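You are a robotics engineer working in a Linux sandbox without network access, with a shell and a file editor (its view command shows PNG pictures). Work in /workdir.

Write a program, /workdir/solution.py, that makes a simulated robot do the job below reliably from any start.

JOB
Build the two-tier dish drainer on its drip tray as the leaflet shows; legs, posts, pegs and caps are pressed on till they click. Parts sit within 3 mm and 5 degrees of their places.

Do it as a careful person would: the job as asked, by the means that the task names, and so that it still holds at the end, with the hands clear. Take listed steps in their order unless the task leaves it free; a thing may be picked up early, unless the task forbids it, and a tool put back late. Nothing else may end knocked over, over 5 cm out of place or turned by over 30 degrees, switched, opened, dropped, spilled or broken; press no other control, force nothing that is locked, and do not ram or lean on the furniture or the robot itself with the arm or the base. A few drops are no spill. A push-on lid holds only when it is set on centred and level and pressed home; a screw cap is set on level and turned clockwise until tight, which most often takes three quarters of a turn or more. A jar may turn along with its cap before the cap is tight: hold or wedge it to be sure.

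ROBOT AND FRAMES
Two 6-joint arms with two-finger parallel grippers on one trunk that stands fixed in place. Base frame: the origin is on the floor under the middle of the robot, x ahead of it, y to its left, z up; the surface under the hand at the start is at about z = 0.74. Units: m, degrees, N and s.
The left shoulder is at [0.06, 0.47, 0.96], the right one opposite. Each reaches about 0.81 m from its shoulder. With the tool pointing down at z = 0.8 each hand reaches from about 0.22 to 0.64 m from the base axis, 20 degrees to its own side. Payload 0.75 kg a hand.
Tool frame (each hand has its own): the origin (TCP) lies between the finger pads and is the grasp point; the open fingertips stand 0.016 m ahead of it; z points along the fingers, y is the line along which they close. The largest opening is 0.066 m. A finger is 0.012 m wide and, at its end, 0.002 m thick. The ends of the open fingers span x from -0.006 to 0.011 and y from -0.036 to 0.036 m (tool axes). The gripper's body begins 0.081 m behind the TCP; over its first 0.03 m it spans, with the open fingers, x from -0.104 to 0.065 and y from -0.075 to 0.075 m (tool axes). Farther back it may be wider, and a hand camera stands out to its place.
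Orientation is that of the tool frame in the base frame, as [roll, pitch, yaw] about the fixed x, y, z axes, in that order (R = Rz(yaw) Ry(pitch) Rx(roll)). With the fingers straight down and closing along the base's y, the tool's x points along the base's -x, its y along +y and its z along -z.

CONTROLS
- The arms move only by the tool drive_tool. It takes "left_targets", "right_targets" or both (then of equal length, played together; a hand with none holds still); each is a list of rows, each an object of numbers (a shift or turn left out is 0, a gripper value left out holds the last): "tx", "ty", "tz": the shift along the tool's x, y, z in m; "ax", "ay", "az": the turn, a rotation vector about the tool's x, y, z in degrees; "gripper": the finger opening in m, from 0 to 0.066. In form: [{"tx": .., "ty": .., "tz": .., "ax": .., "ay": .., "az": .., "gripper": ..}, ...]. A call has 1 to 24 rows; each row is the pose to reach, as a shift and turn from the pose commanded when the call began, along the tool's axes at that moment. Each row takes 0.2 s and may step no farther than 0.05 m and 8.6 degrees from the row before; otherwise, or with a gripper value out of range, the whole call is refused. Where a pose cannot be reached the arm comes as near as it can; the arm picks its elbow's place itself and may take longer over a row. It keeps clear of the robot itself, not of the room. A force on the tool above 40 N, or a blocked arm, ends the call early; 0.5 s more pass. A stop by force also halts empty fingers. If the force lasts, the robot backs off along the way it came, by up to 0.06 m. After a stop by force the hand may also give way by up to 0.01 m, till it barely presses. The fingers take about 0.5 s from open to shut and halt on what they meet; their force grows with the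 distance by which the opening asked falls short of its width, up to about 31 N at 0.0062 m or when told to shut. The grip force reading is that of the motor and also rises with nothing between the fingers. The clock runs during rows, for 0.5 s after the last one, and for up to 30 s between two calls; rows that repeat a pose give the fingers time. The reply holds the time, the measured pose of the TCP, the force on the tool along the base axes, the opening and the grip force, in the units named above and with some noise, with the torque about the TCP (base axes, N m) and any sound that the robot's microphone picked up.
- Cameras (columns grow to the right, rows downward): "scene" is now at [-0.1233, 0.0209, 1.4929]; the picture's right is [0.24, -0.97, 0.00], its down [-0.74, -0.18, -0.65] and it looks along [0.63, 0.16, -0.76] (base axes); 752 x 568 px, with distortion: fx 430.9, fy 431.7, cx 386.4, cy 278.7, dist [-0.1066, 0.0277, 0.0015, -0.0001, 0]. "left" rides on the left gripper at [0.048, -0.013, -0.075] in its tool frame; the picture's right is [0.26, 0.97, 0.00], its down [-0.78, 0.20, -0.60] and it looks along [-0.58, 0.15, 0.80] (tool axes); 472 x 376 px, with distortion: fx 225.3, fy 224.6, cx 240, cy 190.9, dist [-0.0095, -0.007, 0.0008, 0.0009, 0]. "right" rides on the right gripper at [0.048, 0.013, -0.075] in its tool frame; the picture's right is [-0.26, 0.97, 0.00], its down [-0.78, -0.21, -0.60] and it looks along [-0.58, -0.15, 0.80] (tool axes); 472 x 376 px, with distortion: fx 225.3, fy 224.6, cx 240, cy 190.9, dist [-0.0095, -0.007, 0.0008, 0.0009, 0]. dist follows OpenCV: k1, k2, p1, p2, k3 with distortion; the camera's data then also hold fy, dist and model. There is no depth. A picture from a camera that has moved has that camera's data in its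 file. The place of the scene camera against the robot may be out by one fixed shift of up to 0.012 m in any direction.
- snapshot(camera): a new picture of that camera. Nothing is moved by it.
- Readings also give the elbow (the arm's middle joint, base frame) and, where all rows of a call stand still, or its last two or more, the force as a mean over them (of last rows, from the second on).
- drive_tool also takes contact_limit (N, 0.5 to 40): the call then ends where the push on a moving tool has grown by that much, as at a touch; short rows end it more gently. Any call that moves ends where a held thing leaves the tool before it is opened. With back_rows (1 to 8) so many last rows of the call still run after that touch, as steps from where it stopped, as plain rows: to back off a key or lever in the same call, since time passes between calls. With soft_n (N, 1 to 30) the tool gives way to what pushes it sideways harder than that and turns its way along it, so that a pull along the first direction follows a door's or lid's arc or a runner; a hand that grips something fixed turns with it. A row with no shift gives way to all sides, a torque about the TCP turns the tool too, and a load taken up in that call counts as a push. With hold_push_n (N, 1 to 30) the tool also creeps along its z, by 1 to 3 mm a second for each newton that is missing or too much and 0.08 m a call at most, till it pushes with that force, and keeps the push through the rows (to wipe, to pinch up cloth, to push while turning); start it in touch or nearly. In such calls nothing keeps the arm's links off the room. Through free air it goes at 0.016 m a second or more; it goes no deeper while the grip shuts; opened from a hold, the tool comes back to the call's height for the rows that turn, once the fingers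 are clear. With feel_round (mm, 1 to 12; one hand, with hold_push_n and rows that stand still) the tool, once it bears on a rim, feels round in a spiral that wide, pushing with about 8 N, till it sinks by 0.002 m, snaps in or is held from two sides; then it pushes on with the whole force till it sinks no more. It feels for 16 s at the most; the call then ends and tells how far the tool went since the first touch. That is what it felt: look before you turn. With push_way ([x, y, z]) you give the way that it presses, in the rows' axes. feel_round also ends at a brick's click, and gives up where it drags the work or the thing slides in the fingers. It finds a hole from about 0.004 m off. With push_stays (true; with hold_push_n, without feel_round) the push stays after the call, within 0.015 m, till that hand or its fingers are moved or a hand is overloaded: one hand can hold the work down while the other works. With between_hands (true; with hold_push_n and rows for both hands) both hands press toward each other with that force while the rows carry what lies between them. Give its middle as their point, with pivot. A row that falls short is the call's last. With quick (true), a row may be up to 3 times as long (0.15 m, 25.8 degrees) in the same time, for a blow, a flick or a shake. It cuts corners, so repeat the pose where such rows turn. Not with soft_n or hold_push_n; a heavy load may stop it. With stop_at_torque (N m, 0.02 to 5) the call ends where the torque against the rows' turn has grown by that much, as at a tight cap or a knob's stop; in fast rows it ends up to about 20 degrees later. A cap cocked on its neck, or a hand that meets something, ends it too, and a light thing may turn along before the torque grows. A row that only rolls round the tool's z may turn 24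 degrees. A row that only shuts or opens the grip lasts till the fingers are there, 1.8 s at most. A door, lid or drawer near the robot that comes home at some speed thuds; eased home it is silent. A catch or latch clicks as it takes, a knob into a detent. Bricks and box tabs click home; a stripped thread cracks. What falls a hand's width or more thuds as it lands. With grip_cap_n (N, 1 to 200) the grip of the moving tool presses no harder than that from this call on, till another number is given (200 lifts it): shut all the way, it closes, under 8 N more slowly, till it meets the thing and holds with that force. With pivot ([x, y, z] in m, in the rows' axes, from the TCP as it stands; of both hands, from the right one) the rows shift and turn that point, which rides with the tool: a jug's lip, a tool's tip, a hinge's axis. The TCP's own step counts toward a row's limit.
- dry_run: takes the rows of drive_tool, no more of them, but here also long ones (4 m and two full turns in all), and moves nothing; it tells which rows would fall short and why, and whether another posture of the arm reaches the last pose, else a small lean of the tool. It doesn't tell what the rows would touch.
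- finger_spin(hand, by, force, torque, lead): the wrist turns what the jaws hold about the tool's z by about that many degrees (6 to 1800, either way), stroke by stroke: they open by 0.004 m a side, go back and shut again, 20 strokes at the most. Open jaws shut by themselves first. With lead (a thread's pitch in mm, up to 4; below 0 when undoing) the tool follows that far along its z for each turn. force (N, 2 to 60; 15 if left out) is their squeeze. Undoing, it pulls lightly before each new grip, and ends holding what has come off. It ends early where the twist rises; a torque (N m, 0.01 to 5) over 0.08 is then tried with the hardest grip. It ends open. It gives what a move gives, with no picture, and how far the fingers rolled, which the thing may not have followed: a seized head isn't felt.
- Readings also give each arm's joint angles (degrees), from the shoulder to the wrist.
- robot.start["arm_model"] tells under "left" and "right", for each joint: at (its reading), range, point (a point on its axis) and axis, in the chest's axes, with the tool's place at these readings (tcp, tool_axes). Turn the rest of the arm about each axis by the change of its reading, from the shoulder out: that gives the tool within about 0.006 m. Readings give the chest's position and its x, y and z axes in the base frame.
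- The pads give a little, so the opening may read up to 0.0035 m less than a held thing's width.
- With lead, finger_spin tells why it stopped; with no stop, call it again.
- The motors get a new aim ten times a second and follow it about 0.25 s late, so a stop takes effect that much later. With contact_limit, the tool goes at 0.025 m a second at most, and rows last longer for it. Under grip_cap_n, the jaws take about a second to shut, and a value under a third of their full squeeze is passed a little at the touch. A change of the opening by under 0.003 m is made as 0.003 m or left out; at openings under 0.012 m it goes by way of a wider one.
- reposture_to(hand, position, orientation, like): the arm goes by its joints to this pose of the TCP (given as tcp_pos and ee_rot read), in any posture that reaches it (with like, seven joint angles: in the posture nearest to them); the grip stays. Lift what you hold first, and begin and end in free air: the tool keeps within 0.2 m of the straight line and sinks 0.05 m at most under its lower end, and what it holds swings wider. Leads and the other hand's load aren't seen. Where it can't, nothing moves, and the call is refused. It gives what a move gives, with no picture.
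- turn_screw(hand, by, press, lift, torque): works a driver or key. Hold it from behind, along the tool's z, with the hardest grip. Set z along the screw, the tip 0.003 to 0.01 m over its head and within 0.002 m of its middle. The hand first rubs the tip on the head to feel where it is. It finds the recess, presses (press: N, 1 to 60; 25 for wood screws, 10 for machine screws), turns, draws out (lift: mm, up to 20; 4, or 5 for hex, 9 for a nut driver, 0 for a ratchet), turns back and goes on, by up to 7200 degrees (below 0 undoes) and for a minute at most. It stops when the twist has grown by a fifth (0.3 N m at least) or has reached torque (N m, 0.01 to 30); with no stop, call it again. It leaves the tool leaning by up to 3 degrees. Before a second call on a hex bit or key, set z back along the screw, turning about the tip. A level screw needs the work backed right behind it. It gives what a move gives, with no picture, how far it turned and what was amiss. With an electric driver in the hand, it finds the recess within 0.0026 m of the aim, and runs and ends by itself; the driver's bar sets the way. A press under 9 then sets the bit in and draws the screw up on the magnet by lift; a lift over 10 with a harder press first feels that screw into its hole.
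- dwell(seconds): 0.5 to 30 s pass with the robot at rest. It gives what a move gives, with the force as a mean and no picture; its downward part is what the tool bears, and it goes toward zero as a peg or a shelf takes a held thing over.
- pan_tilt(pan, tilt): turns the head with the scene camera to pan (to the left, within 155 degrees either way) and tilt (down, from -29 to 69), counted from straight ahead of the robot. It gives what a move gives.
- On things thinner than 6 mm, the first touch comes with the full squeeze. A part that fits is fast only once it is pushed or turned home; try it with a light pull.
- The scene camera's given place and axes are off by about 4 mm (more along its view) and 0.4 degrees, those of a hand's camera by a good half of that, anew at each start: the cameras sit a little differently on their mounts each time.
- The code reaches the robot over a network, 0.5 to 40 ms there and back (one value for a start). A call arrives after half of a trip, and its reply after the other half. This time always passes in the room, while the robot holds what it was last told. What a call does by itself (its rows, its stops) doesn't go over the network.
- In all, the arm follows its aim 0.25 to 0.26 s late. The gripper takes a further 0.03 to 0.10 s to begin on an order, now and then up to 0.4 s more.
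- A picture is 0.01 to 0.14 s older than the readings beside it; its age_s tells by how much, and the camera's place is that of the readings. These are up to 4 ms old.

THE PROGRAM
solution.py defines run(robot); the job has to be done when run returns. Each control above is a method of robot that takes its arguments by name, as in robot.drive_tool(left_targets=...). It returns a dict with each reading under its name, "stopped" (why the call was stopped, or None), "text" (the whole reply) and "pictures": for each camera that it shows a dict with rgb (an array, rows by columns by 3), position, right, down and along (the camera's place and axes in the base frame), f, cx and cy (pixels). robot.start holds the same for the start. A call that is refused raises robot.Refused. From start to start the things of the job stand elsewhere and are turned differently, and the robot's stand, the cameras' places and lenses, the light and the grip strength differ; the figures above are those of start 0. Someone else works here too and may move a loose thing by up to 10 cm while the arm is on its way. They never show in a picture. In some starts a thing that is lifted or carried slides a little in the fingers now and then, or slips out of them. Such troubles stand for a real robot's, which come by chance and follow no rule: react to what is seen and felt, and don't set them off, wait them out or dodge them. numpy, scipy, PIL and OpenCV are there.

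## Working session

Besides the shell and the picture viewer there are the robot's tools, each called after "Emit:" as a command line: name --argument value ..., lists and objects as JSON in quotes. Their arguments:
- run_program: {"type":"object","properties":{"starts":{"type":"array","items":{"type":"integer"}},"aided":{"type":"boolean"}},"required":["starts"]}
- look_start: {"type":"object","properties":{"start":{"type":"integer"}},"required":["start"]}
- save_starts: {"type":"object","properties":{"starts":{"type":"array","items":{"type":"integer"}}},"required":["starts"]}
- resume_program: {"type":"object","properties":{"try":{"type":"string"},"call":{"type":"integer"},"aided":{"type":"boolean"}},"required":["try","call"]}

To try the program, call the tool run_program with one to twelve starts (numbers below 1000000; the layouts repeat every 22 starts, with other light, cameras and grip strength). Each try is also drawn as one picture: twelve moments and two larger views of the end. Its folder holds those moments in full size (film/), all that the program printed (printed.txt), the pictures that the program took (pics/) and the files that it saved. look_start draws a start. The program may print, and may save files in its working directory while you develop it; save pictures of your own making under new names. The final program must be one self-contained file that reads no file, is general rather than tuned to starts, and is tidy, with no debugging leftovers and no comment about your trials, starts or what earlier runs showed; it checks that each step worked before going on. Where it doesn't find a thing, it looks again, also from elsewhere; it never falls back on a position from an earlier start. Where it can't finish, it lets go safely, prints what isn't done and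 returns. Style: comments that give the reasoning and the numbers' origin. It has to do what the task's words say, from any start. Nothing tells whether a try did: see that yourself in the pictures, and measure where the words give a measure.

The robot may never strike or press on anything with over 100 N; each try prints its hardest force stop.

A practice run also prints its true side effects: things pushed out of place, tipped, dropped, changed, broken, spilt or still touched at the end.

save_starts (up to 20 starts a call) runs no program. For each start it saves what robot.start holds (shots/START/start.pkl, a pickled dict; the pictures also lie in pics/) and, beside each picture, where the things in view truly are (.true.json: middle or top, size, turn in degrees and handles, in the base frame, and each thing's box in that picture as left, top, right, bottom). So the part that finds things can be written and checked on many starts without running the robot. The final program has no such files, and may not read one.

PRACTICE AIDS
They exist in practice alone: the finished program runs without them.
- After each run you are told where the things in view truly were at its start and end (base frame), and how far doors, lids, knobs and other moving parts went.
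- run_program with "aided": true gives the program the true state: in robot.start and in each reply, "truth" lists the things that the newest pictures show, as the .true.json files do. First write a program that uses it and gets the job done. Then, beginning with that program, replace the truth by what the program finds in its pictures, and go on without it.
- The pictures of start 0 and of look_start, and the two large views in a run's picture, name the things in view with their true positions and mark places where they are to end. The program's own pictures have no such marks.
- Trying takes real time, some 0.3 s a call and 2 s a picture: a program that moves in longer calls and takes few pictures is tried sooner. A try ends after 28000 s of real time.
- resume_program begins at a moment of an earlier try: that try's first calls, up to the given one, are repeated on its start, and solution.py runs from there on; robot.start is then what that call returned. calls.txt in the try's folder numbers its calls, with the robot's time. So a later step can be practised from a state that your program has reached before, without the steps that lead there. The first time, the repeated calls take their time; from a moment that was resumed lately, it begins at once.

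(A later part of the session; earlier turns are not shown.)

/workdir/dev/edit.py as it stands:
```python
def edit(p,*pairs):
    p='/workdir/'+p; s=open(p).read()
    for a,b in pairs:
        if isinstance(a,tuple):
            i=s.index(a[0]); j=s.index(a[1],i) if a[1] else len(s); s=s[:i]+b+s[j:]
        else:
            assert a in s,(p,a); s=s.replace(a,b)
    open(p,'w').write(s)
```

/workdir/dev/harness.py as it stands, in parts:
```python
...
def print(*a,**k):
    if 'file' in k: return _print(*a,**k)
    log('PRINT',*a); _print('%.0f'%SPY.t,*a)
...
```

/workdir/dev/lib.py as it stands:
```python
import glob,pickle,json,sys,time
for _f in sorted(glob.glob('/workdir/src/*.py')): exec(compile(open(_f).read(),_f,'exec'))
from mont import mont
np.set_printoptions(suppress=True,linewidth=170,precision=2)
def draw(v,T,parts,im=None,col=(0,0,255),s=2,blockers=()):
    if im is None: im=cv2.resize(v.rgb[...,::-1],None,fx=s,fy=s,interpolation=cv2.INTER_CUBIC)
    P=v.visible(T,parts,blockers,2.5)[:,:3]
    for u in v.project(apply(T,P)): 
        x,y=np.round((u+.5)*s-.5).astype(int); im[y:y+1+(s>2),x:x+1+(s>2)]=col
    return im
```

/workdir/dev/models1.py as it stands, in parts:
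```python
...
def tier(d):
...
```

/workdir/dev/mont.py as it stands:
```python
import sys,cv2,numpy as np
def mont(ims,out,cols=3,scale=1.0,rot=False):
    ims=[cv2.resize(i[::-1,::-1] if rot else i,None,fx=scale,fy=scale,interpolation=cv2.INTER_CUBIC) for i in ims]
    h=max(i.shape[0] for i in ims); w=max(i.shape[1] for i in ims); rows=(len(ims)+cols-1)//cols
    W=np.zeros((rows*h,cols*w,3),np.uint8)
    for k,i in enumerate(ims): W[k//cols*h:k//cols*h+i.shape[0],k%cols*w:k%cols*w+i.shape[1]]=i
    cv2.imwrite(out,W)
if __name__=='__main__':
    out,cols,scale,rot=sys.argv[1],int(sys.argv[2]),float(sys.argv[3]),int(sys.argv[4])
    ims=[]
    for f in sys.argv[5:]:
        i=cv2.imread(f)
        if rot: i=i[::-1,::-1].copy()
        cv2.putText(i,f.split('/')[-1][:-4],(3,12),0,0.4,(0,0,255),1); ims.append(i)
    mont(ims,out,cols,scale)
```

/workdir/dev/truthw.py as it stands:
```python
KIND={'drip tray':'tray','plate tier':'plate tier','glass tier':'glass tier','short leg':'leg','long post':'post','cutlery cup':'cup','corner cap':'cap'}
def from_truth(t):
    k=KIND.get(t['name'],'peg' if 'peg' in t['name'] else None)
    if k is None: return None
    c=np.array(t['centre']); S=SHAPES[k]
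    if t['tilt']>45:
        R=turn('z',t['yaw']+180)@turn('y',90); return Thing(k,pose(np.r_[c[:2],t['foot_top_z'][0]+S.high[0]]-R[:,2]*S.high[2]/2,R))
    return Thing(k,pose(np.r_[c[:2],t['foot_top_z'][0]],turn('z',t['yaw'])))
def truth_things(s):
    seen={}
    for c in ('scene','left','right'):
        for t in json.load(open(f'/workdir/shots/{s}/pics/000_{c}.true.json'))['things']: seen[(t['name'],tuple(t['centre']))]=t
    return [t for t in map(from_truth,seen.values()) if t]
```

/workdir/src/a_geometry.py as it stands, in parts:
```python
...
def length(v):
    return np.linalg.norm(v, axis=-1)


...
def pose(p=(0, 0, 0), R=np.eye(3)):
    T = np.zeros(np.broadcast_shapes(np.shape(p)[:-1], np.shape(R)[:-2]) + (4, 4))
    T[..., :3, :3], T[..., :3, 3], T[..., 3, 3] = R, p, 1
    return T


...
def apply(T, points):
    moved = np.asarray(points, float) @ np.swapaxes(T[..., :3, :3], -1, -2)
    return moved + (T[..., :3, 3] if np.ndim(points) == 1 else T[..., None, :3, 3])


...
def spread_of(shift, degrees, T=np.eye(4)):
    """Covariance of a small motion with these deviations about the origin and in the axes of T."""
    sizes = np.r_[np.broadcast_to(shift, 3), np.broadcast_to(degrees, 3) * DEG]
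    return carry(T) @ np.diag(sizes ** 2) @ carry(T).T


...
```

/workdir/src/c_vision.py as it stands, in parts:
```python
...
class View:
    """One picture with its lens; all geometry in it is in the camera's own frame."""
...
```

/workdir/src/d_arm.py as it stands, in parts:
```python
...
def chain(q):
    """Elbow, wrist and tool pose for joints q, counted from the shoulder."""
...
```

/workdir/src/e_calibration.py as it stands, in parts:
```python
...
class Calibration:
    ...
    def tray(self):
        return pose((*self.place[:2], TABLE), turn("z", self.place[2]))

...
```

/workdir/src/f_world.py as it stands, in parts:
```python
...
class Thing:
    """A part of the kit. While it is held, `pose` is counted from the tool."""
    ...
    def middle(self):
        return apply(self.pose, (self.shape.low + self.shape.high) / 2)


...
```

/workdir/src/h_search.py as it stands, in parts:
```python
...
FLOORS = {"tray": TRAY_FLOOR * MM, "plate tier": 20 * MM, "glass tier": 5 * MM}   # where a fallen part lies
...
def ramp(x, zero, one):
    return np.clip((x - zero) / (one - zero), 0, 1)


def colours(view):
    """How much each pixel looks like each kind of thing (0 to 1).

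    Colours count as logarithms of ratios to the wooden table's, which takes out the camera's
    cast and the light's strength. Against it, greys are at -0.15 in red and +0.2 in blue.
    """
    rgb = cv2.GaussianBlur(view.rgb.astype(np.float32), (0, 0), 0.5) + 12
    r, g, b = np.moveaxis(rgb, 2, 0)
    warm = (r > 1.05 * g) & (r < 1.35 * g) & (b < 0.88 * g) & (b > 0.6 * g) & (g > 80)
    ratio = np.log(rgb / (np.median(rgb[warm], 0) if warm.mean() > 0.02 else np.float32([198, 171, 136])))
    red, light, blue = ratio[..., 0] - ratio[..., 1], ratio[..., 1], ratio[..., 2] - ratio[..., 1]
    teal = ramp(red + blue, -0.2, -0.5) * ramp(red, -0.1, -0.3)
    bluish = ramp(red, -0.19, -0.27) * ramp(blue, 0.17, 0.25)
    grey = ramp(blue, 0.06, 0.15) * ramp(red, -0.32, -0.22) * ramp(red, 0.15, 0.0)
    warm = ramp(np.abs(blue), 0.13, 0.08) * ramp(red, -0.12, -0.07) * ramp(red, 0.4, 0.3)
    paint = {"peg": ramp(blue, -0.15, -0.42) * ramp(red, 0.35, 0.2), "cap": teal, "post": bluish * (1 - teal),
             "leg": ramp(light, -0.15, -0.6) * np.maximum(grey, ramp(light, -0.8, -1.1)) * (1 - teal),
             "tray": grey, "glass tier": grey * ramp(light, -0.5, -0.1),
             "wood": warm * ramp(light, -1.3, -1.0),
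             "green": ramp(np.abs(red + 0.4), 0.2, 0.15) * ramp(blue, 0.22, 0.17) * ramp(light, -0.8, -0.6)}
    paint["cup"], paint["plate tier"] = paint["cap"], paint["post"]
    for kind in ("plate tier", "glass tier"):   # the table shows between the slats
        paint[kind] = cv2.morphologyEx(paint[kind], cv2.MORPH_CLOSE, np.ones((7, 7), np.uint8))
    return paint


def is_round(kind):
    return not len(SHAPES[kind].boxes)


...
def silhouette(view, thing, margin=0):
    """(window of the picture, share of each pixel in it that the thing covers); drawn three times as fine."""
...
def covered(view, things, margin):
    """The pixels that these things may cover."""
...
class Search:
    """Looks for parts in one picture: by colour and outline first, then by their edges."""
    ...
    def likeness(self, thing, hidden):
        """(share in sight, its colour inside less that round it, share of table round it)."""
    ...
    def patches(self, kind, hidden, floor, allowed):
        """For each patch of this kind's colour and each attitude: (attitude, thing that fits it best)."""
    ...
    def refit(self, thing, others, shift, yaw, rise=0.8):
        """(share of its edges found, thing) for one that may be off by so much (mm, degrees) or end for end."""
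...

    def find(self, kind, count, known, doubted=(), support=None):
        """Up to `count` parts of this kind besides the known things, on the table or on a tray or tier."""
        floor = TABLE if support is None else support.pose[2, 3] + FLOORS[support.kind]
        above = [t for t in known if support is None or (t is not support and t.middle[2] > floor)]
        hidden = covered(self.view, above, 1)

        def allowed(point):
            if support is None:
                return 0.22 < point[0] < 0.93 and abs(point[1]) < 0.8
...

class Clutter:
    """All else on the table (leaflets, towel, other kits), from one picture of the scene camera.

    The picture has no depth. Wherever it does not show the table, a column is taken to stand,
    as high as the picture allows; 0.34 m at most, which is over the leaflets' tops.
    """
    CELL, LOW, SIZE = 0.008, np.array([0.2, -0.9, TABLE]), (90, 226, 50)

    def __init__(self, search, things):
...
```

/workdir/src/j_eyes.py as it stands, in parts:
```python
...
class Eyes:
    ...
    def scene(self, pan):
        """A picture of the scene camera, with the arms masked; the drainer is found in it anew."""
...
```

View /tmp/a.png

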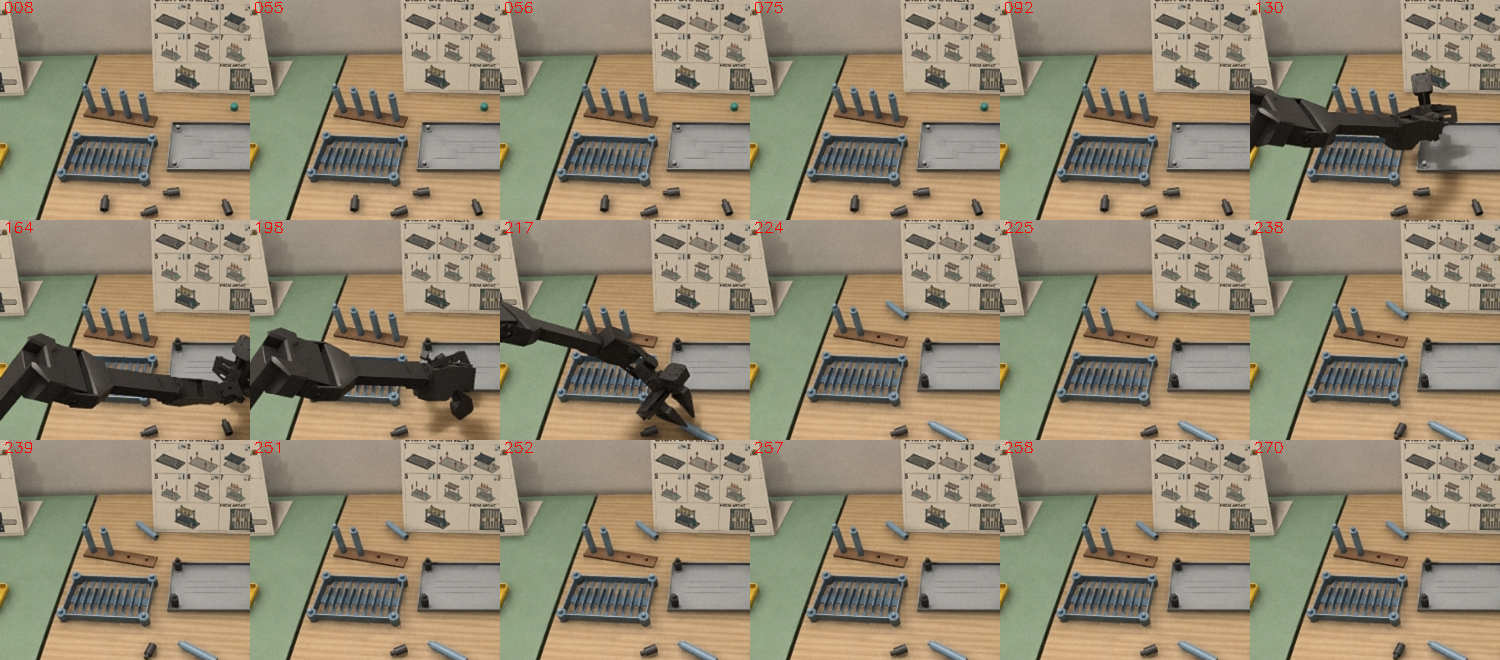

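Emit:
save_starts --starts '[110,111,112,113,114,115,116,117,118,119,120,121,122,123,124,125,126,127,128,129]'

```text
shots/110: start.pkl, pics/000_scene.true.json, pics/000_right.true.json, pics/000_left.true.json
shots/111: start.pkl, pics/000_scene.true.json, pics/000_right.true.json, pics/000_left.true.json
shots/112: start.pkl, pics/000_scene.true.json, pics/000_right.true.json, pics/000_left.true.json
shots/113: start.pkl, pics/000_scene.true.json, pics/000_right.true.json, pics/000_left.true.json
shots/114: start.pkl, pics/000_scene.true.json, pics/000_right.true.json, pics/000_left.true.json
shots/115: start.pkl, pics/000_scene.true.json, pics/000_right.true.json, pics/000_left.true.json
shots/116: start.pkl, pics/000_scene.true.json, pics/000_right.true.json, pics/000_left.true.json
shots/117: start.pkl, pics/000_scene.true.json, pics/000_right.true.json, pics/000_left.true.json
shots/118: start.pkl, pics/000_scene.true.json, pics/000_right.true.json, pics/000_left.true.json
shots/119: start.pkl, pics/000_scene.true.json, pics/000_right.true.json, pics/000_left.true.json
shots/120: start.pkl, pics/000_scene.true.json, pics/000_right.true.json, pics/000_left.true.json
shots/121: start.pkl, pics/000_scene.true.json, pics/000_right.true.json, pics/000_left.true.json
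shots/122: start.pkl, pics/000_scene.true.json, pics/000_right.true.json, pics/000_left.true.json
shots/123: start.pkl, pics/000_scene.true.json, pics/000_right.true.json, pics/000_left.true.json
shots/124: start.pkl, pics/000_scene.true.json, pics/000_right.true.json, pics/000_left.true.json
shots/125: start.pkl, pics/000_scene.true.json, pics/000_right.true.json, pics/000_left.true.json
shots/126: start.pkl, pics/000_scene.true.json, pics/000_right.true.json, pics/000_left.true.json
shots/127: start.pkl, pics/000_scene.true.json, pics/000_right.true.json, pics/000_left.true.json
shots/128: start.pkl, pics/000_scene.true.json, pics/000_right.true.json, pics/000_left.true.json
shots/129: start.pkl, pics/000_scene.true.json, pics/000_right.true.json, pics/000_left.true.json
```

```bash
cd /workdir; cat dev/t14.py | head -30; for d in runs/*; do echo -n "$d: "; ls $d/pics/*scene.png 2>/dev/null | wc -l; done | tail -30
```

```text
from lib import *
exec(open('truthw.py').read())
np.seterr(all='ignore')
def scene(s):
    d=pickle.load(open(glob.glob(f'../runs/*_start{s}/scene.pkl')[-1],'rb')); v=View(d['pic']); th=[t for t in map(from_truth,d['truth']) if t]; tray=th[0]
    f=v.fit([(tray.shape,np.eye(4))],inv(v.pose)@tray.pose,spread_of(.008,.5,inv(tray.pose)@v.pose)); v.pose=tray.pose@inv(f.pose)
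    return v,th
if __name__=='__main__':
  ims=[]
  for s in (22,27):
    v,th=scene(s); c=colours(v)
    for ks in (('post','cap','peg'),('leg','glass tier','tray'),('green','bare','wood')): ims.append((np.dstack([c[k] for k in ks])*255).astype(np.uint8)[70:400,30:750])
  mont([ims[i] for i in (0,3,1,4,2,5)],'/tmp/m.png',2)
runs/016_start31: 2
runs/016_start32: 2
runs/017_start44: 4
runs/017_start45: 4
runs/017_start46: 4
runs/017_start47: 4
runs/017_start48: 4
runs/017_start49: 4
runs/017_start50: 4
runs/017_start51: 4
runs/017_start52: 4
runs/017_start53: 4
runs/017_start54: 4
runs/018_start66: 13
runs/018_start70: 7
runs/018_start74: 7
runs/018_start83: 4
runs/019_start66: 1
runs/019_start70: 1
runs/020_start66: 34
runs/020_start69: 4
runs/020_start72: 21
runs/020_start74: 26
runs/020_start76: 26
runs/021_start74: 0
runs/022_start67: 56
runs/022_start68: 33
runs/022_start69: 40
runs/022_start72: 23
runs/022_start74: 28
```

```bash
cd /workdir/dev; cat > t23.py <<'EOF'
from lib import *
import os
exec(open('truthw.py').read())
np.seterr(all='ignore')
def load(path,s):
    d=json.load(open(path[:-4]+'.json')); d['rgb']=cv2.imread(path)[...,::-1]; return View(d)
def cases():
    out=[]
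    for f in sorted(glob.glob('../runs/*/scene.pkl')):
        d=pickle.load(open(f,'rb')); out.append((f.split('/')[2],d['pic'],[t for t in map(from_truth,d['truth']) if t]))
    for r in sorted(glob.glob('../runs/0*')):
        s=int(r.split('start')[1])
        if int(r.split('/')[2][:3])>=17 and len(glob.glob(r+'/pics/*scene.png'))>2:
            p=sorted(glob.glob(r+'/pics/*scene.png'))[1]; d=json.load(open(p[:-4]+'.json')); d['rgb']=cv2.imread(p)[...,::-1]
            th=[t for f in glob.glob('../runs/*/scene.pkl') if int(f.split('start')[1].split('/')[0])%22==s%22 for t in [pickle.load(open(f,'rb'))['truth']]][-1]
            out.append((r.split('/')[2],d,[t for t in map(from_truth,th) if t]))
    return out
def corrected(pic,th):
    v=View(pic); tray=th[0]
    f=v.fit([(tray.shape,np.eye(4))],inv(v.pose)@tray.pose,spread_of(.008,.5,inv(tray.pose)@v.pose)); v.pose=tray.pose@inv(f.pose); return v,f.share
if __name__=='__main__':
  for name,pic,th in cases():
    v,sh=corrected(pic,th)
    rgb = cv2.GaussianBlur(v.rgb.astype(np.float32), (0, 0), 0.5) + 12
    r, g, b = np.moveaxis(rgb, 2, 0)
    warm = (r > 1.05 * g) & (r < 1.35 * g) & (b < 0.88 * g) & (b > 0.6 * g) & (g > 80)
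    w=np.median(rgb[warm], 0); ratio=np.log(rgb/w); X=np.dstack([ratio[...,0]-ratio[...,1],ratio[...,1],ratio[...,2]-ratio[...,1]])
    S=Search(v); line='%s %.2f %s'%(name,sh,w.astype(int))
    for k in ('post','leg','plate tier'):
        vals=[];lk=[]
        for t in th:
            if t.kind==k:
                win,c=silhouette(v,t); vals.append(X[win][c>0.9]); lk.append(S.likeness(t,np.zeros(v.free.shape,bool))[1])
        line+=' | %s %s %.2f'%(k,np.median(np.vstack(vals),0),min(lk))
    print(line)
EOF
python t23.py
```

```text
Traceback (most recent call last):
  File "/workdir/dev/t23.py", line 22, in <module>
    for name,pic,th in cases():
                       ~~~~~^^
  File "/workdir/dev/t23.py", line 15, in cases
    th=[t for f in glob.glob('../runs/*/scene.pkl') if int(f.split('start')[1].split('/')[0])%22==s%22 for t in [pickle.load(open(f,'rb'))['truth']]][-1]
       ~~~~~~~~~~~~~~~~~~~~~~~~~~~~~~~~~~~~~~~~~~~~~~~~~~~~~~~~~~~~~~~~~~~~~~~~~~~~~~~~~~~~~~~~~~~~~~~~~~~~~~~~~~~~~~~~~~~~~~~~~~~~~~~~~~~~~~~~~~~~~~^^^^
IndexError: list index out of range
```

```bash
cd /workdir/dev; python - <<'EOF'
from edit import edit
edit('dev/t23.py',("""            th=[t for f in glob.glob('../runs/*/scene.pkl') if int(f.split('start')[1].split('/')[0])%22==s%22 for t in [pickle.load(open(f,'rb'))['truth']]][-1]
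            out.append((r.split('/')[2],d,[t for t in map(from_truth,th) if t]))
""","""            out.append((r.split('/')[2],d,sorted(truth_things(s%22),key=lambda t:t.kind!='tray')))
"""))
EOF
python t23.py
```

```text
016_start22 0.71 [219 189 156] | post [-0.27 -0.52  0.29] 0.53 | leg [-0.13 -0.75  0.22] 0.64 | plate tier [-0.24 -0.29  0.26] 0.67
016_start23 0.72 [211 183 148] | post [-0.26 -0.51  0.27] 0.46 | leg [-0.11 -0.68  0.2 ] 0.59 | plate tier [-0.26 -0.35  0.31] 0.72
016_start24 0.72 [190 164 128] | post [-0.24 -0.43  0.28] 0.44 | leg [-0.12 -0.6   0.22] 0.56 | plate tier [-0.25 -0.34  0.32] 0.71
016_start25 0.68 [176 151 116] | post [-0.26 -0.52  0.3 ] 0.51 | leg [-0.13 -0.61  0.23] 0.56 | plate tier [-0.23 -0.33  0.3 ] 0.71
016_start26 0.73 [185 163 133] | post [-0.26 -0.55  0.29] 0.53 | leg [-0.14 -0.65  0.24] 0.59 | plate tier [-0.23 -0.3   0.29] 0.72
016_start27 0.69 [200 164 125] | post [-0.27 -0.48  0.3 ] 0.52 | leg [-0.13 -0.71  0.24] 0.68 | plate tier [-0.22 -0.29  0.29] 0.64
016_start28 0.68 [187 158 119] | post [-0.28 -0.49  0.3 ] 0.57 | leg [-0.13 -0.65  0.23] 0.64 | plate tier [-0.22 -0.27  0.28] 0.64
016_start29 0.72 [174 151 112] | post [-0.22 -0.46  0.26] 0.25 | leg [-0.1 -0.6  0.2] 0.53 | plate tier [-0.2  -0.14  0.27] 0.63
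016_start30 0.70 [204 171 136] | post [-0.29 -0.52  0.32] 0.60 | leg [-0.13 -0.64  0.23] 0.58 | plate tier [-0.24 -0.38  0.29] 0.73
016_start31 0.68 [189 169 136] | post [-0.28 -0.46  0.29] 0.54 | leg [-0.14 -0.69  0.23] 0.58 | plate tier [-0.26 -0.38  0.32] 0.74
016_start32 0.72 [206 174 137] | post [-0.25 -0.48  0.28] 0.50 | leg [-0.11 -0.65  0.19] 0.58 | plate tier [-0.22 -0.18  0.27] 0.71
017_start44 0.71 [213 180 137] | post [-0.24 -0.48  0.28] 0.41 | leg [-0.11 -0.69  0.19] 0.57 | plate tier [-0.23 -0.31  0.28] 0.70
017_start45 0.68 [196 161 119] | post [-0.26 -0.56  0.29] 0.52 | leg [-0.11 -0.7   0.21] 0.61 | plate tier [-0.27 -0.4   0.33] 0.74
017_start46 0.70 [228 200 161] | post [-0.25 -0.51  0.27] 0.50 | leg [-0.14 -0.68  0.23] 0.63 | plate tier [-0.27 -0.43  0.31] 0.75
017_start47 0.73 [193 164 130] | post [-0.27 -0.55  0.29] 0.52 | leg [-0.12 -0.63  0.23] 0.58 | plate tier [-0.22 -0.3   0.28] 0.70
017_start48 0.72 [198 179 146] | post [-0.26 -0.53  0.28] 0.52 | leg [-0.14 -0.62  0.24] 0.53 | plate tier [-0.23 -0.3   0.29] 0.73
017_start49 0.71 [186 155 118] | post [-0.26 -0.46  0.28] 0.51 | leg [-0.12 -0.67  0.21] 0.61 | plate tier [-0.22 -0.25  0.27] 0.69
017_start50 0.69 [197 168 127] | post [-0.26 -0.45  0.29] 0.52 | leg [-0.12 -0.62  0.21] 0.54 | plate tier [-0.22 -0.2   0.26] 0.68
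017_start51 0.70 [198 168 126] | post [-0.25 -0.5   0.26] 0.42 | leg [-0.11 -0.69  0.19] 0.55 | plate tier [-0.22 -0.19  0.25] 0.68
017_start52 0.69 [207 175 134] | post [-0.28 -0.51  0.32] 0.49 | leg [-0.13 -0.63  0.23] 0.57 | plate tier [-0.24 -0.39  0.3 ] 0.72
017_start53 0.69 [194 161 119] | post [-0.27 -0.44  0.29] 0.50 | leg [-0.11 -0.7   0.2 ] 0.56 | plate tier [-0.25 -0.4   0.32] 0.71
017_start54 0.71 [190 172 135] | post [-0.27 -0.52  0.3 ] 0.58 | leg [-0.13 -0.7   0.23] 0.68 | plate tier [-0.23 -0.22  0.27] 0.71
017_start44 0.71 [213 180 137] | post [-0.24 -0.48  0.28] 0.41 | leg [-0.11 -0.69  0.19] 0.57 | plate tier [-0.23 -0.31  0.28] 0.70
017_start45 0.68 [196 161 119] | post [-0.26 -0.56  0.29] 0.52 | leg [-0.11 -0.7   0.21] 0.61 | plate tier [-0.27 -0.4   0.33] 0.74
017_start46 0.70 [228 200 161] | post [-0.25 -0.51  0.27] 0.50 | leg [-0.14 -0.68  0.23] 0.63 | plate tier [-0.27 -0.43  0.31] 0.75
017_start47 0.73 [193 164 130] | post [-0.27 -0.55  0.29] 0.52 | leg [-0.12 -0.63  0.23] 0.58 | plate tier [-0.22 -0.3   0.28] 0.70
017_start48 0.72 [198 179 146] | post [-0.26 -0.53  0.28] 0.52 | leg [-0.14 -0.62  0.24] 0.53 | plate tier [-0.23 -0.3   0.29] 0.73
017_start49 0.71 [186 155 118] | post [-0.26 -0.46  0.28] 0.51 | leg [-0.12 -0.68  0.21] 0.61 | plate tier [-0.22 -0.25  0.27] 0.68
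017_start50 0.69 [197 168 127] | post [-0.26 -0.45  0.29] 0.52 | leg [-0.12 -0.62  0.21] 0.54 | plate tier [-0.22 -0.2   0.26] 0.68
017_start51 0.70 [198 168 126] | post [-0.25 -0.5   0.26] 0.42 | leg [-0.11 -0.69  0.19] 0.55 | plate tier [-0.22 -0.19  0.25] 0.68
017_start52 0.69 [207 175 134] | post [-0.29 -0.51  0.32] 0.55 | leg [-0.13 -0.63  0.23] 0.56 | plate tier [-0.24 -0.39  0.3 ] 0.72
017_start53 0.69 [194 161 119] | post [-0.27 -0.44  0.29] 0.50 | leg [-0.11 -0.71  0.2 ] 0.56 | plate tier [-0.25 -0.4   0.32] 0.71
017_start54 0.71 [190 172 135] | post [-0.27 -0.52  0.3 ] 0.58 | leg [-0.13 -0.7   0.23] 0.68 | plate tier [-0.23 -0.22  0.27] 0.71
018_start66 0.73 [185 155 116] | post [-0.27 -0.52  0.3 ] 0.52 | leg [-0.13 -0.73  0.22] 0.61 | plate tier [-0.24 -0.28  0.27] 0.70
018_start70 0.70 [205 180 142] | post [-0.26 -0.46  0.27] 0.48 | leg [-0.12 -0.56  0.23] 0.52 | plate tier [-0.22 -0.27  0.29] 0.69
018_start74 0.73 [192 175 138] | post [-0.28 -0.51  0.31] 0.56 | leg [-0.13 -0.58  0.23] 0.52 | plate tier [-0.23 -0.35  0.3 ] 0.73
018_start83 0.70 [208 172 131] | post [-0.25 -0.52  0.27] 0.42 | leg [-0.11 -0.65  0.2 ] 0.45 | plate tier [-0.24 -0.38  0.31] 0.72
020_start66 0.72 [185 156 117] | post [-0.26 -0.51  0.29] 0.51 | leg [-0.12 -0.72  0.21] 0.61 | plate tier [-0.24 -0.28  0.28] 0.69
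020_start69 0.73 [179 148 110] | post [-0.24 -0.51  0.28] 0.45 | leg [-0.1  -0.54  0.19] 0.47 | plate tier [-0.21 -0.29  0.28] 0.70
020_start72 0.71 [219 181 136] | post [-0.24 -0.5   0.26] 0.41 | leg [-0.09 -0.57  0.18] 0.55 | plate tier [-0.2  -0.24  0.25] 0.60
020_start74 0.72 [192 175 137] | post [-0.28 -0.5   0.31] 0.55 | leg [-0.13 -0.58  0.23] 0.53 | plate tier [-0.23 -0.35  0.3 ] 0.73
020_start76 0.71 [177 158 125] | post [-0.27 -0.53  0.31] 0.56 | leg [-0.13 -0.71  0.23] 0.66 | plate tier [-0.23 -0.21  0.28] 0.72
022_start67 0.69 [203 180 143] | post [-0.28 -0.53  0.29] 0.61 | leg [-0.13 -0.72  0.23] 0.67 | plate tier [-0.27 -0.41  0.33] 0.77
022_start68 0.71 [211 179 136] | post [-0.26 -0.46  0.27] 0.53 | leg [-0.13 -0.66  0.21] 0.61 | plate tier [-0.27 -0.38  0.31] 0.75
022_start69 0.73 [179 148 110] | post [-0.25 -0.49  0.28] 0.49 | leg [-0.1  -0.54  0.19] 0.46 | plate tier [-0.21 -0.3   0.27] 0.70
022_start72 0.71 [219 181 136] | post [-0.24 -0.5   0.26] 0.41 | leg [-0.09 -0.57  0.18] 0.55 | plate tier [-0.2  -0.25  0.25] 0.60
022_start74 0.71 [192 175 137] | post [-0.28 -0.51  0.32] 0.57 | leg [-0.13 -0.6   0.23] 0.54 | plate tier [-0.24 -0.36  0.31] 0.74
```

```bash
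cd /workdir/dev; python - <<'EOF'
from edit import edit
edit('src/h_search.py',
("""    cast and the light's strength. Against it, greys are at -0.15 in red and +0.2 in blue.
""","""    cast and the light's strength. Against it, red and blue are at (-0.12, 0.21) in greys, at
    (-0.26, 0.29) in the blue parts and at (-0.4, 0.12) in the green table; a paler camera shrinks all alike.
"""),
("""    bluish = ramp(red, -0.19, -0.27) * ramp(blue, 0.17, 0.25)
""","""    bluish = ramp(red + 0.72 * blue, 0.01, -0.035) * ramp(blue + 0.4 * red, 0.05, 0.12)
"""),
("""np.maximum(grey, ramp(light, -0.8, -1.1)) * (1 - teal),""","""np.maximum(grey, ramp(light, -0.8, -1.1)) * (1 - teal) * (1 - 0.6 * bluish),"""),
(("    def find(self, kind, count","class Clutter"),'''    def candidates(self, kind, count, known, doubted, support):
        """[(score, thing)] for parts of this kind that rest on the table (support None), the tray or a tier."""
        floor = TABLE if support is None else support.pose[2, 3] + FLOORS[support.kind]
        above = [t for t in known if support is None or (t is not support and t.middle[2] > floor)]
        hidden = covered(self.view, above, 1)

        def allowed(point):
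            if support is None:
                return 0.22 < point[0] < 0.93 and abs(point[1]) < 0.8
            return (np.abs(apply(inv(support.pose), point)) < support.shape.high)[:2].all()

        def merit(thing, attitude):
            seen, colour, table = self.likeness(thing, hidden)
            # Posts and tiers may stand before anything; small things before a leaflet are its drawings.
            fits = ramp(table, 0.25, 0.6) if support is None and kind in ("leg", "cap", "peg") else 1
            doubts = sum(t.kind == kind and length(t.middle - thing.middle) < 0.012 for t in doubted)
            # From one side a standing part looks much like one that lies pointing away: the usual way wins.
            return colour * fits * ramp(seen, 0, 0.4) - 0.2 * attitude - 0.25 * doubts

        rated = [(merit(thing, i), i, thing) for i, thing in self.patches(kind, hidden, floor, allowed)]
        tried, fitted = [], []
        for score, attitude, thing in sorted(rated, key=lambda r: -r[0]):
            if score > 0.1 and len(tried) < 2 * count + 2 and all(length(thing.middle - t) > 0.008 for t in tried):
                tried.append(thing.middle)
                share, thing = self.refit(thing, above, 3 if is_round(kind) else 9, 6)
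                fitted.append((merit(thing, attitude) + share, thing))
        return fitted

    def find(self, kind, count, known, doubted=(), supports=()):
        """Up to `count` parts of this kind besides the known things, on the table or on these supports."""
        fitted = [c for support in (None, *supports) for c in self.candidates(kind, count, known, doubted, support)]
        found = []
        for score, thing in sorted(fitted, key=lambda f: -f[0]):
            if score > 0.85 and len(found) < count and self.likeness(thing, covered(self.view, found, 0))[0] > 0.6:
                found.append(Thing(kind, thing.pose))
        return found


'''))
EOF
cat > t24.py <<'EOF'
from t23 import *
KIT={'plate tier':1,'glass tier':1,'cup':1,'post':4,'peg':3,'cap':4,'leg':4}
C=cases(); part=int(sys.argv[1]); seen=set()
for n,(name,pic,th) in enumerate(C):
    s=name.split('start')[1]
    if s in seen: continue
    seen.add(s)
    if len(seen)%2!=part: continue
    v,sh=corrected(pic,th); S=Search(v); line=name[4:]; known=[th[0]]
    for k,c in KIT.items():
        F=S.candidates(k,c,known,(),None); got=S.find(k,c,known); known+=got
        tr=[max([sc for sc,t in F if length(t.middle-g.middle)<0.002]) for g in got]
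        bad=[g for g in got if min([length(g.middle-t.middle) for t in th if t.kind==k] or [0])>0.012 and sum(t.kind==k for t in th)==c]
        line+=' | %s %s%s'%(k[:3],'%.2f'%min(tr) if tr else '-','!' if bad or len(got)<c else '')
    line+=' FALSE'
    for k in KIT:
        F=[(sc,t,sup) for sup in ([None,th[0]] if is_round(k) else [None]) for sc,t in S.candidates(k,1,known,(),sup)]
        if F and max(f[0] for f in F)>0.6:
            sc,t,sup=max(F,key=lambda f:f[0]); line+=' %s %.2f %s'%(k,sc,np.round(t.middle*1e3).astype(int))
    F=S.candidates('leg',2,[t for t in known if t.kind!='post'],(),None)
    line+=' post-as-leg %.2f'%max([f[0] for f in F]+[0])
    print(line,flush=True)
EOF
(python t24.py 0 > /tmp/o0 2>&1 & python t24.py 1 > /tmp/o1 2>&1; wait) ; cat /tmp/o0 /tmp/o1
```

```text
start23 | pla 1.38 | gla 1.46 | cup 1.51 | pos 1.40 | peg 1.23 | cap 1.39 | leg 1.19 FALSE post 0.66 [727 -53 802] leg 0.79 [ 517 -155  756] post-as-leg 0.92
start25 | pla 1.31 | gla 1.45 | cup 1.54 | pos 1.42 | peg 1.23 | cap 1.45 | leg 1.20 FALSE post 0.74 [710 -48 801] leg 0.82 [ 563 -120  756] post-as-leg 0.93
start27 | pla 1.30 | gla 1.53 | cup 1.60 | pos 1.44 | peg 1.45! | cap 1.57 | leg 1.32 FALSE post 0.70 [712 -18 802] peg 0.69 [ 730 -359  750] leg 0.80 [560 117 756] post-as-leg 0.89
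start29 | pla 1.14 | gla 1.49 | cup 1.59 | pos 1.15 | peg 1.03 | cap 1.54 | leg 1.19 FALSE plate tier 0.65 [578 747 761] post 0.68 [543 780 750] leg 0.84 [562  13 756] post-as-leg 0.97
start31 | pla 1.44 | gla 1.56 | cup 1.59 | pos 1.36 | peg 1.33 | cap 1.59 | leg 1.28 FALSE post 0.71 [705 -32 802] leg 0.70 [560 113 756] post-as-leg 0.79
start44 | pla 1.32 | gla 1.45 | cup 1.48 | pos 1.31 | peg 1.11 | cap 1.42 | leg 1.14 FALSE post 0.75 [715  90 801] leg 0.89 [563  87 756] post-as-leg 0.99
start46 | pla 1.44 | gla 1.44 | cup 1.55 | pos 1.49 | peg 1.23 | cap 1.56 | leg 1.29 FALSE post 0.75 [722 -64 802] leg 0.68 [468 -51 756] post-as-leg 0.91
start48 | pla 1.44 | gla 1.43 | cup 1.62 | pos 1.46 | peg 1.32 | cap 1.55 | leg 1.32 FALSE post 0.79 [821 863 750] leg 0.70 [502 -85 756] post-as-leg 0.88
start50 | pla 1.36 | gla 1.48 | cup 1.55 | pos 1.45 | peg 1.33 | cap 1.57 | leg 1.27 FALSE post 0.64 [554 779 750] leg 0.76 [ 499 -253  757] post-as-leg 0.86
start52 | pla 1.32 | gla 1.55 | cup 1.54 | pos 1.45 | peg 1.26 | cap 1.54 | leg 1.16 FALSE post 0.77 [759 331 750] leg 0.78 [583 -14 756] post-as-leg 0.82
start54 | pla 1.37 | gla 1.45 | cup 1.58 | pos 1.52 | peg 1.26 | cap 1.59 | leg 1.32 FALSE post 0.75 [ 709 -115  802] leg 0.72 [ 516 -251  756] post-as-leg 0.85
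start70 | pla 1.35 | gla 1.42 | cup 1.53 | pos 1.39 | peg 1.31 | cap 1.36 | leg 1.23 FALSE post 0.70 [ 704 -104  802] leg 0.74 [ 563 -107  756] post-as-leg 0.91
start83 | pla 1.34 | gla 1.46 | cup 1.43 | pos 1.35 | peg 1.18 | cap 1.31 | leg 1.13 FALSE plate tier 0.60 [797 -74 761] post 0.71 [710 -15 802] leg 0.90 [566 -58 756] post-as-leg 0.92
start72 | pla 1.28 | gla 1.43 | cup 1.49 | pos 1.36 | peg 1.21 | cap 1.46 | leg 1.20 FALSE post 0.64 [551 784 750] leg 0.78 [564   0 756] post-as-leg 0.87
start67 | pla 1.50 | gla 1.52 | cup 1.61 | pos 1.58 | peg 1.43 | cap 1.62 | leg 1.29 FALSE post 0.72 [729 -53 802] leg 0.76 [578 -96 756] post-as-leg 0.77
start22 | pla 1.38 | gla 1.45 | cup 1.53 | pos 1.50 | peg 1.28 | cap 1.52 | leg 1.30 FALSE leg 0.82 [562  78 756] post-as-leg 0.84
start24 | pla 1.29 | gla 1.46 | cup 1.53 | pos 1.24 | peg 1.43 | cap 1.36 | leg 1.16 FALSE plate tier 0.61 [ 807 -128  761] post 0.70 [719 -63 802] leg 0.78 [468 -55 756] post-as-leg 0.99
start26 | pla 1.42 | gla 1.45 | cup 1.63 | pos 1.46 | peg 1.32 | cap 1.54 | leg 1.37 FALSE post 0.79 [ 708 -104  802] leg 0.92 [ 561 -107  756] post-as-leg 0.89
start28 | pla 1.29 | gla 1.48 | cup 1.51 | pos 1.46 | peg 1.36 | cap 1.61 | leg 1.41 FALSE post 0.81 [404 793 802] leg 0.83 [559   3 756] post-as-leg 0.86
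start30 | pla 1.42 | gla 1.54 | cup 1.61 | pos 1.44 | peg 1.26 | cap 1.59 | leg 1.15 FALSE peg 0.84 [309  34 749] leg 0.89 [581 -76 756] post-as-leg 0.83
start32 | pla 1.31 | gla 1.43 | cup 1.56 | pos 1.33 | peg 1.30 | cap 1.46 | leg 1.25 FALSE plate tier 0.61 [577 747 761] leg 0.88 [ 521 -251  756] post-as-leg 0.94
start45 | pla 1.45 | gla 1.50 | cup 1.59 | pos 1.44 | peg 1.14 | cap 1.57 | leg 1.13 FALSE post 0.62 [519 754 802] leg 0.81 [ 475 -171  756] post-as-leg 0.91
start47 | pla 1.41 | gla 1.46 | cup 1.62 | pos 1.38 | peg 1.36 | cap 1.53 | leg 1.05 FALSE post 0.65 [511 748 801] leg 0.84 [ 505 -152  756] post-as-leg 0.92
start49 | pla 1.37 | gla 1.51 | cup 1.60 | pos 1.45 | peg 1.44! | cap 1.53 | leg 1.29 FALSE leg 0.81 [573 104 756] post-as-leg 0.86
start51 | pla 1.38 | gla 1.47 | cup 1.61 | pos 1.40 | peg 1.11 | cap 1.62 | leg 1.33 FALSE post 0.67 [547 781 750] leg 0.83 [ 573 -244  756] post-as-leg 0.87
start53 | pla 1.36 | gla 1.54 | cup 1.61 | pos 1.40 | peg 1.17 | cap 1.54 | leg 1.27 FALSE leg 0.78 [561 112 756] post-as-leg 0.82
start66 | pla 1.37 | gla 1.49 | cup 1.55 | pos 1.46 | peg 1.20 | cap 1.52 | leg 1.30 FALSE post 0.65 [737  93 801] leg 0.80 [502  61 756] post-as-leg 0.90
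start74 | pla 1.36 | gla 1.49 | cup 1.59 | pos 1.40 | peg 1.39 | cap 1.48 | leg 1.12 FALSE post 0.65 [764 332 750] leg 0.90 [585 224 756] post-as-leg 0.93
start69 | pla 1.33 | gla 1.46 | cup 1.57 | pos 1.36 | peg 1.32 | cap 1.47 | leg 0.94 FALSE leg 0.86 [ 503 -153  756] post-as-leg 0.95
start76 | pla 1.33 | gla 1.47 | cup 1.59 | pos 1.41 | peg 1.37 | cap 1.61 | leg 1.40 FALSE post 0.80 [ 706 -113  802] leg 0.78 [ 518 -251  756] post-as-leg 0.88
start68 | pla 1.45 | gla 1.44 | cup 1.59 | pos 1.51 | peg 1.19 | cap 1.56 | leg 1.19 FALSE post 0.74 [724 -66 802] leg 0.67 [470 -57 756] post-as-leg 0.80
```

```bash
cd /workdir/dev; cat > t25.py <<'EOF'
from lib import *
M=pickle.load(open(sys.argv[1]+'/moves.pkl','rb')); t0,t1=map(float,sys.argv[2:4])
for n,r0,a0,w,push,load,t,r1,a1,F,te in M:
    if t0<=t<=t1:
        sh=np.array([.06,.47 if n=='left' else -.47,.96]); P=lambda q:np.round((chain(q)[2][:3,3]+sh)*1e3).astype(int)
        print(n[0],load,'%.1f-%.1f'%(t,te),P(r0),'>',[P(q).tolist() for q in w[::2]],'end',P(r1))
EOF
python t25.py ../runs/022_start67 1047 1052;  python t25.py ../runs/022_start72 234 240; grep -h "left the tool\|slipped" ../runs/020*/log.txt | cut -c1-150; sed -n '/^650/p;/^649/p;/^651/p' ../runs/022_start67/calls.txt | cut -c1-300
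```

```text
r cap 1048.0-1050.0 [ 357 -143  758] > [[357, -143, 776]] end [ 356 -142  793]
r cap 1050.0-1051.6 [ 356 -142  793] > [[356, -141, 833], [356, -141, 883], [410, -113, 1043], [442, -109, 988]] end [ 357 -140  860]
r leg 235.9-239.4 [273 112 806] > [[454, -14, 893], [545, -207, 814]] end [ 516 -110  860]
464  833.2    [drive_tool] stopped in row 12 (right hand): the held thing left the tool; the commanded pose is now the measured one | stopped in row 1
464  833.2 PRINT the right arm stopped: stopped in row 12 (right hand): the held thing left the tool; the commanded pose is now the measured one
649 1050.0 s snapshot
650 1051.6 s drive_tool
651 1052.3 s reposture_to
```

```bash
cd /workdir/dev; awk '$2>745 && $2<865' ../runs/022_start68/log.txt | grep -v "  fit" | cut -c1-170; python t25.py ../runs/022_start68 747 790 | cut -c1-250
```

```text
447  747.4  SEAT peg [ 1.5  0.1 -0.1  0.9  2.2 -0. ] truth- None
447  747.4 STATE 447
448  747.4 ===== MOVE peg [620.  -45.6 749.6] axis [-0.8 -0.7 -0.1] right lean -58 at [0, 0, 30] to seat [-35.    0.  171.4]
448  747.4 PRINT Looking the work over: there is no way for the right arm
452  759.3 STATE 452
453  759.3 ===== MOVE peg [620.  -45.6 749.6] axis [-0.8 -0.7 -0.1] right lean -58 at [0, 0, 30] to seat [-35.    0.  171.4]
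456  767.9  loose [621.9 -45.4 749.2] hd -140 lead 1.33 truth- None
463  780.2  closed 19.8 off [-0.2  0.   0.8 -0.1  0.1 -0.2] q [36.6 69.2 38.4  4.  36.2 -6.4]
465  782.2  load open 19.8 F 33 truth- None
465  782.2 PRINT Looking the work over: there is no way for the right arm
468  789.3 ===== PUT AWAY peg
469  789.3  load open 19.8 F 33 truth- None
471  795.4  load open 19.8 F 33 truth- None
475  801.6 STATE 475
476  801.6 ===== MOVE peg [620.8 -45.  749.2] axis [-0.8 -0.6 -0.1] right lean -58 at [0, 0, 30] to seat [-35.    0.  171.4]
478  804.5  loose [620.  -43.3 748.9] hd -138 lead 1.74 truth- None
483  812.8  closed 19.8 off [ 1.1 -0.9  1.1  0.  -0.  -0.2] q [36.5 68.9 39.3  5.2 35.5 -8.6]
485  814.7  load open 19.8 F 33 truth- None
485  814.7 PRINT Looking the work over: there is no way for the right arm
488  821.8 ===== PUT AWAY peg
489  821.8  load open 19.8 F 33 truth- None
491  827.9  load open 19.8 F 32 truth- None
495  834.0 STATE 495
496  834.0 ===== MOVE peg [620.3 -44.1 748.9] axis [-0.7 -0.7 -0.1] right lean -58 at [0, 0, 30] to seat [-35.    0.  171.4]
498  836.8  loose [619.5 -42.5 748.8] hd -137 lead 1.60 truth- None
501  841.6  closed 19.9 off [-1.5  0.6  0.1 -0.2 -0.1  0. ] q [ 36.5  69.2  38.4   6.7  36.2 -10.4]
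503  843.5  load open 19.9 F 33 truth- None
503  843.5 PRINT Looking the work over: there is no way for the right arm
506  850.6 ===== PUT AWAY peg
507  850.6  load open 19.9 F 33 truth- None
509  856.5  load open 19.9 F 33 truth- None
513  862.4 STATE 513
514  862.4 ===== MOVE peg [ 645.  -396.   749.6] axis [-0.3  0.9 -0.1] right lean -48 at [0, 0, 30] to seat [-35.    0.  171.4]
r None 747.4-751.0 [ 446  159 1012] > [[446, 159, 1023]] end [ 446  158 1034]
r None 751.0-759.3 [ 446  158 1034] > [[195, -659, 1050]] end [ 197 -660 1051]
r None 759.3-767.9 [ 197 -660 1051] > [[616, -41, 796]] end [616 -40 799]
r None 767.9-769.8 [616 -40 799] > [[615, -40, 790], [618, -41, 788]] end [619 -43 786]
r None 769.8-771.8 [619 -43 786] > [[618, -44, 790], [618, -41, 788]] end [620 -42 786]
r None 771.8-773.7 [620 -42 786] > [[618, -44, 790], [618, -41, 788]] end [620 -43 788]
r None 773.7-775.6 [620 -43 788] > [[618, -44, 790], [618, -41, 788]] end [619 -43 786]
r None 775.6-777.6 [619 -43 786] > [[618, -44, 790], [618, -41, 788]] end [619 -43 787]
r None 777.6-779.3 [619 -43 787] > [[619, -41, 774]] end [618 -41 760]
r peg 780.2-782.2 [619 -40 760] > [[619, -40, 777]] end [619 -41 793]
r peg 782.2-784.5 [619 -41 793] > [[619, -41, 810]] end [620 -41 831]
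r peg 784.5-789.3 [620 -41 831] > [[396, -501, 1051]] end [ 396 -500 1051]
r peg 789.3-795.4 [ 396 -500 1051] > [[618, -41, 794]] end [617 -39 794]
```

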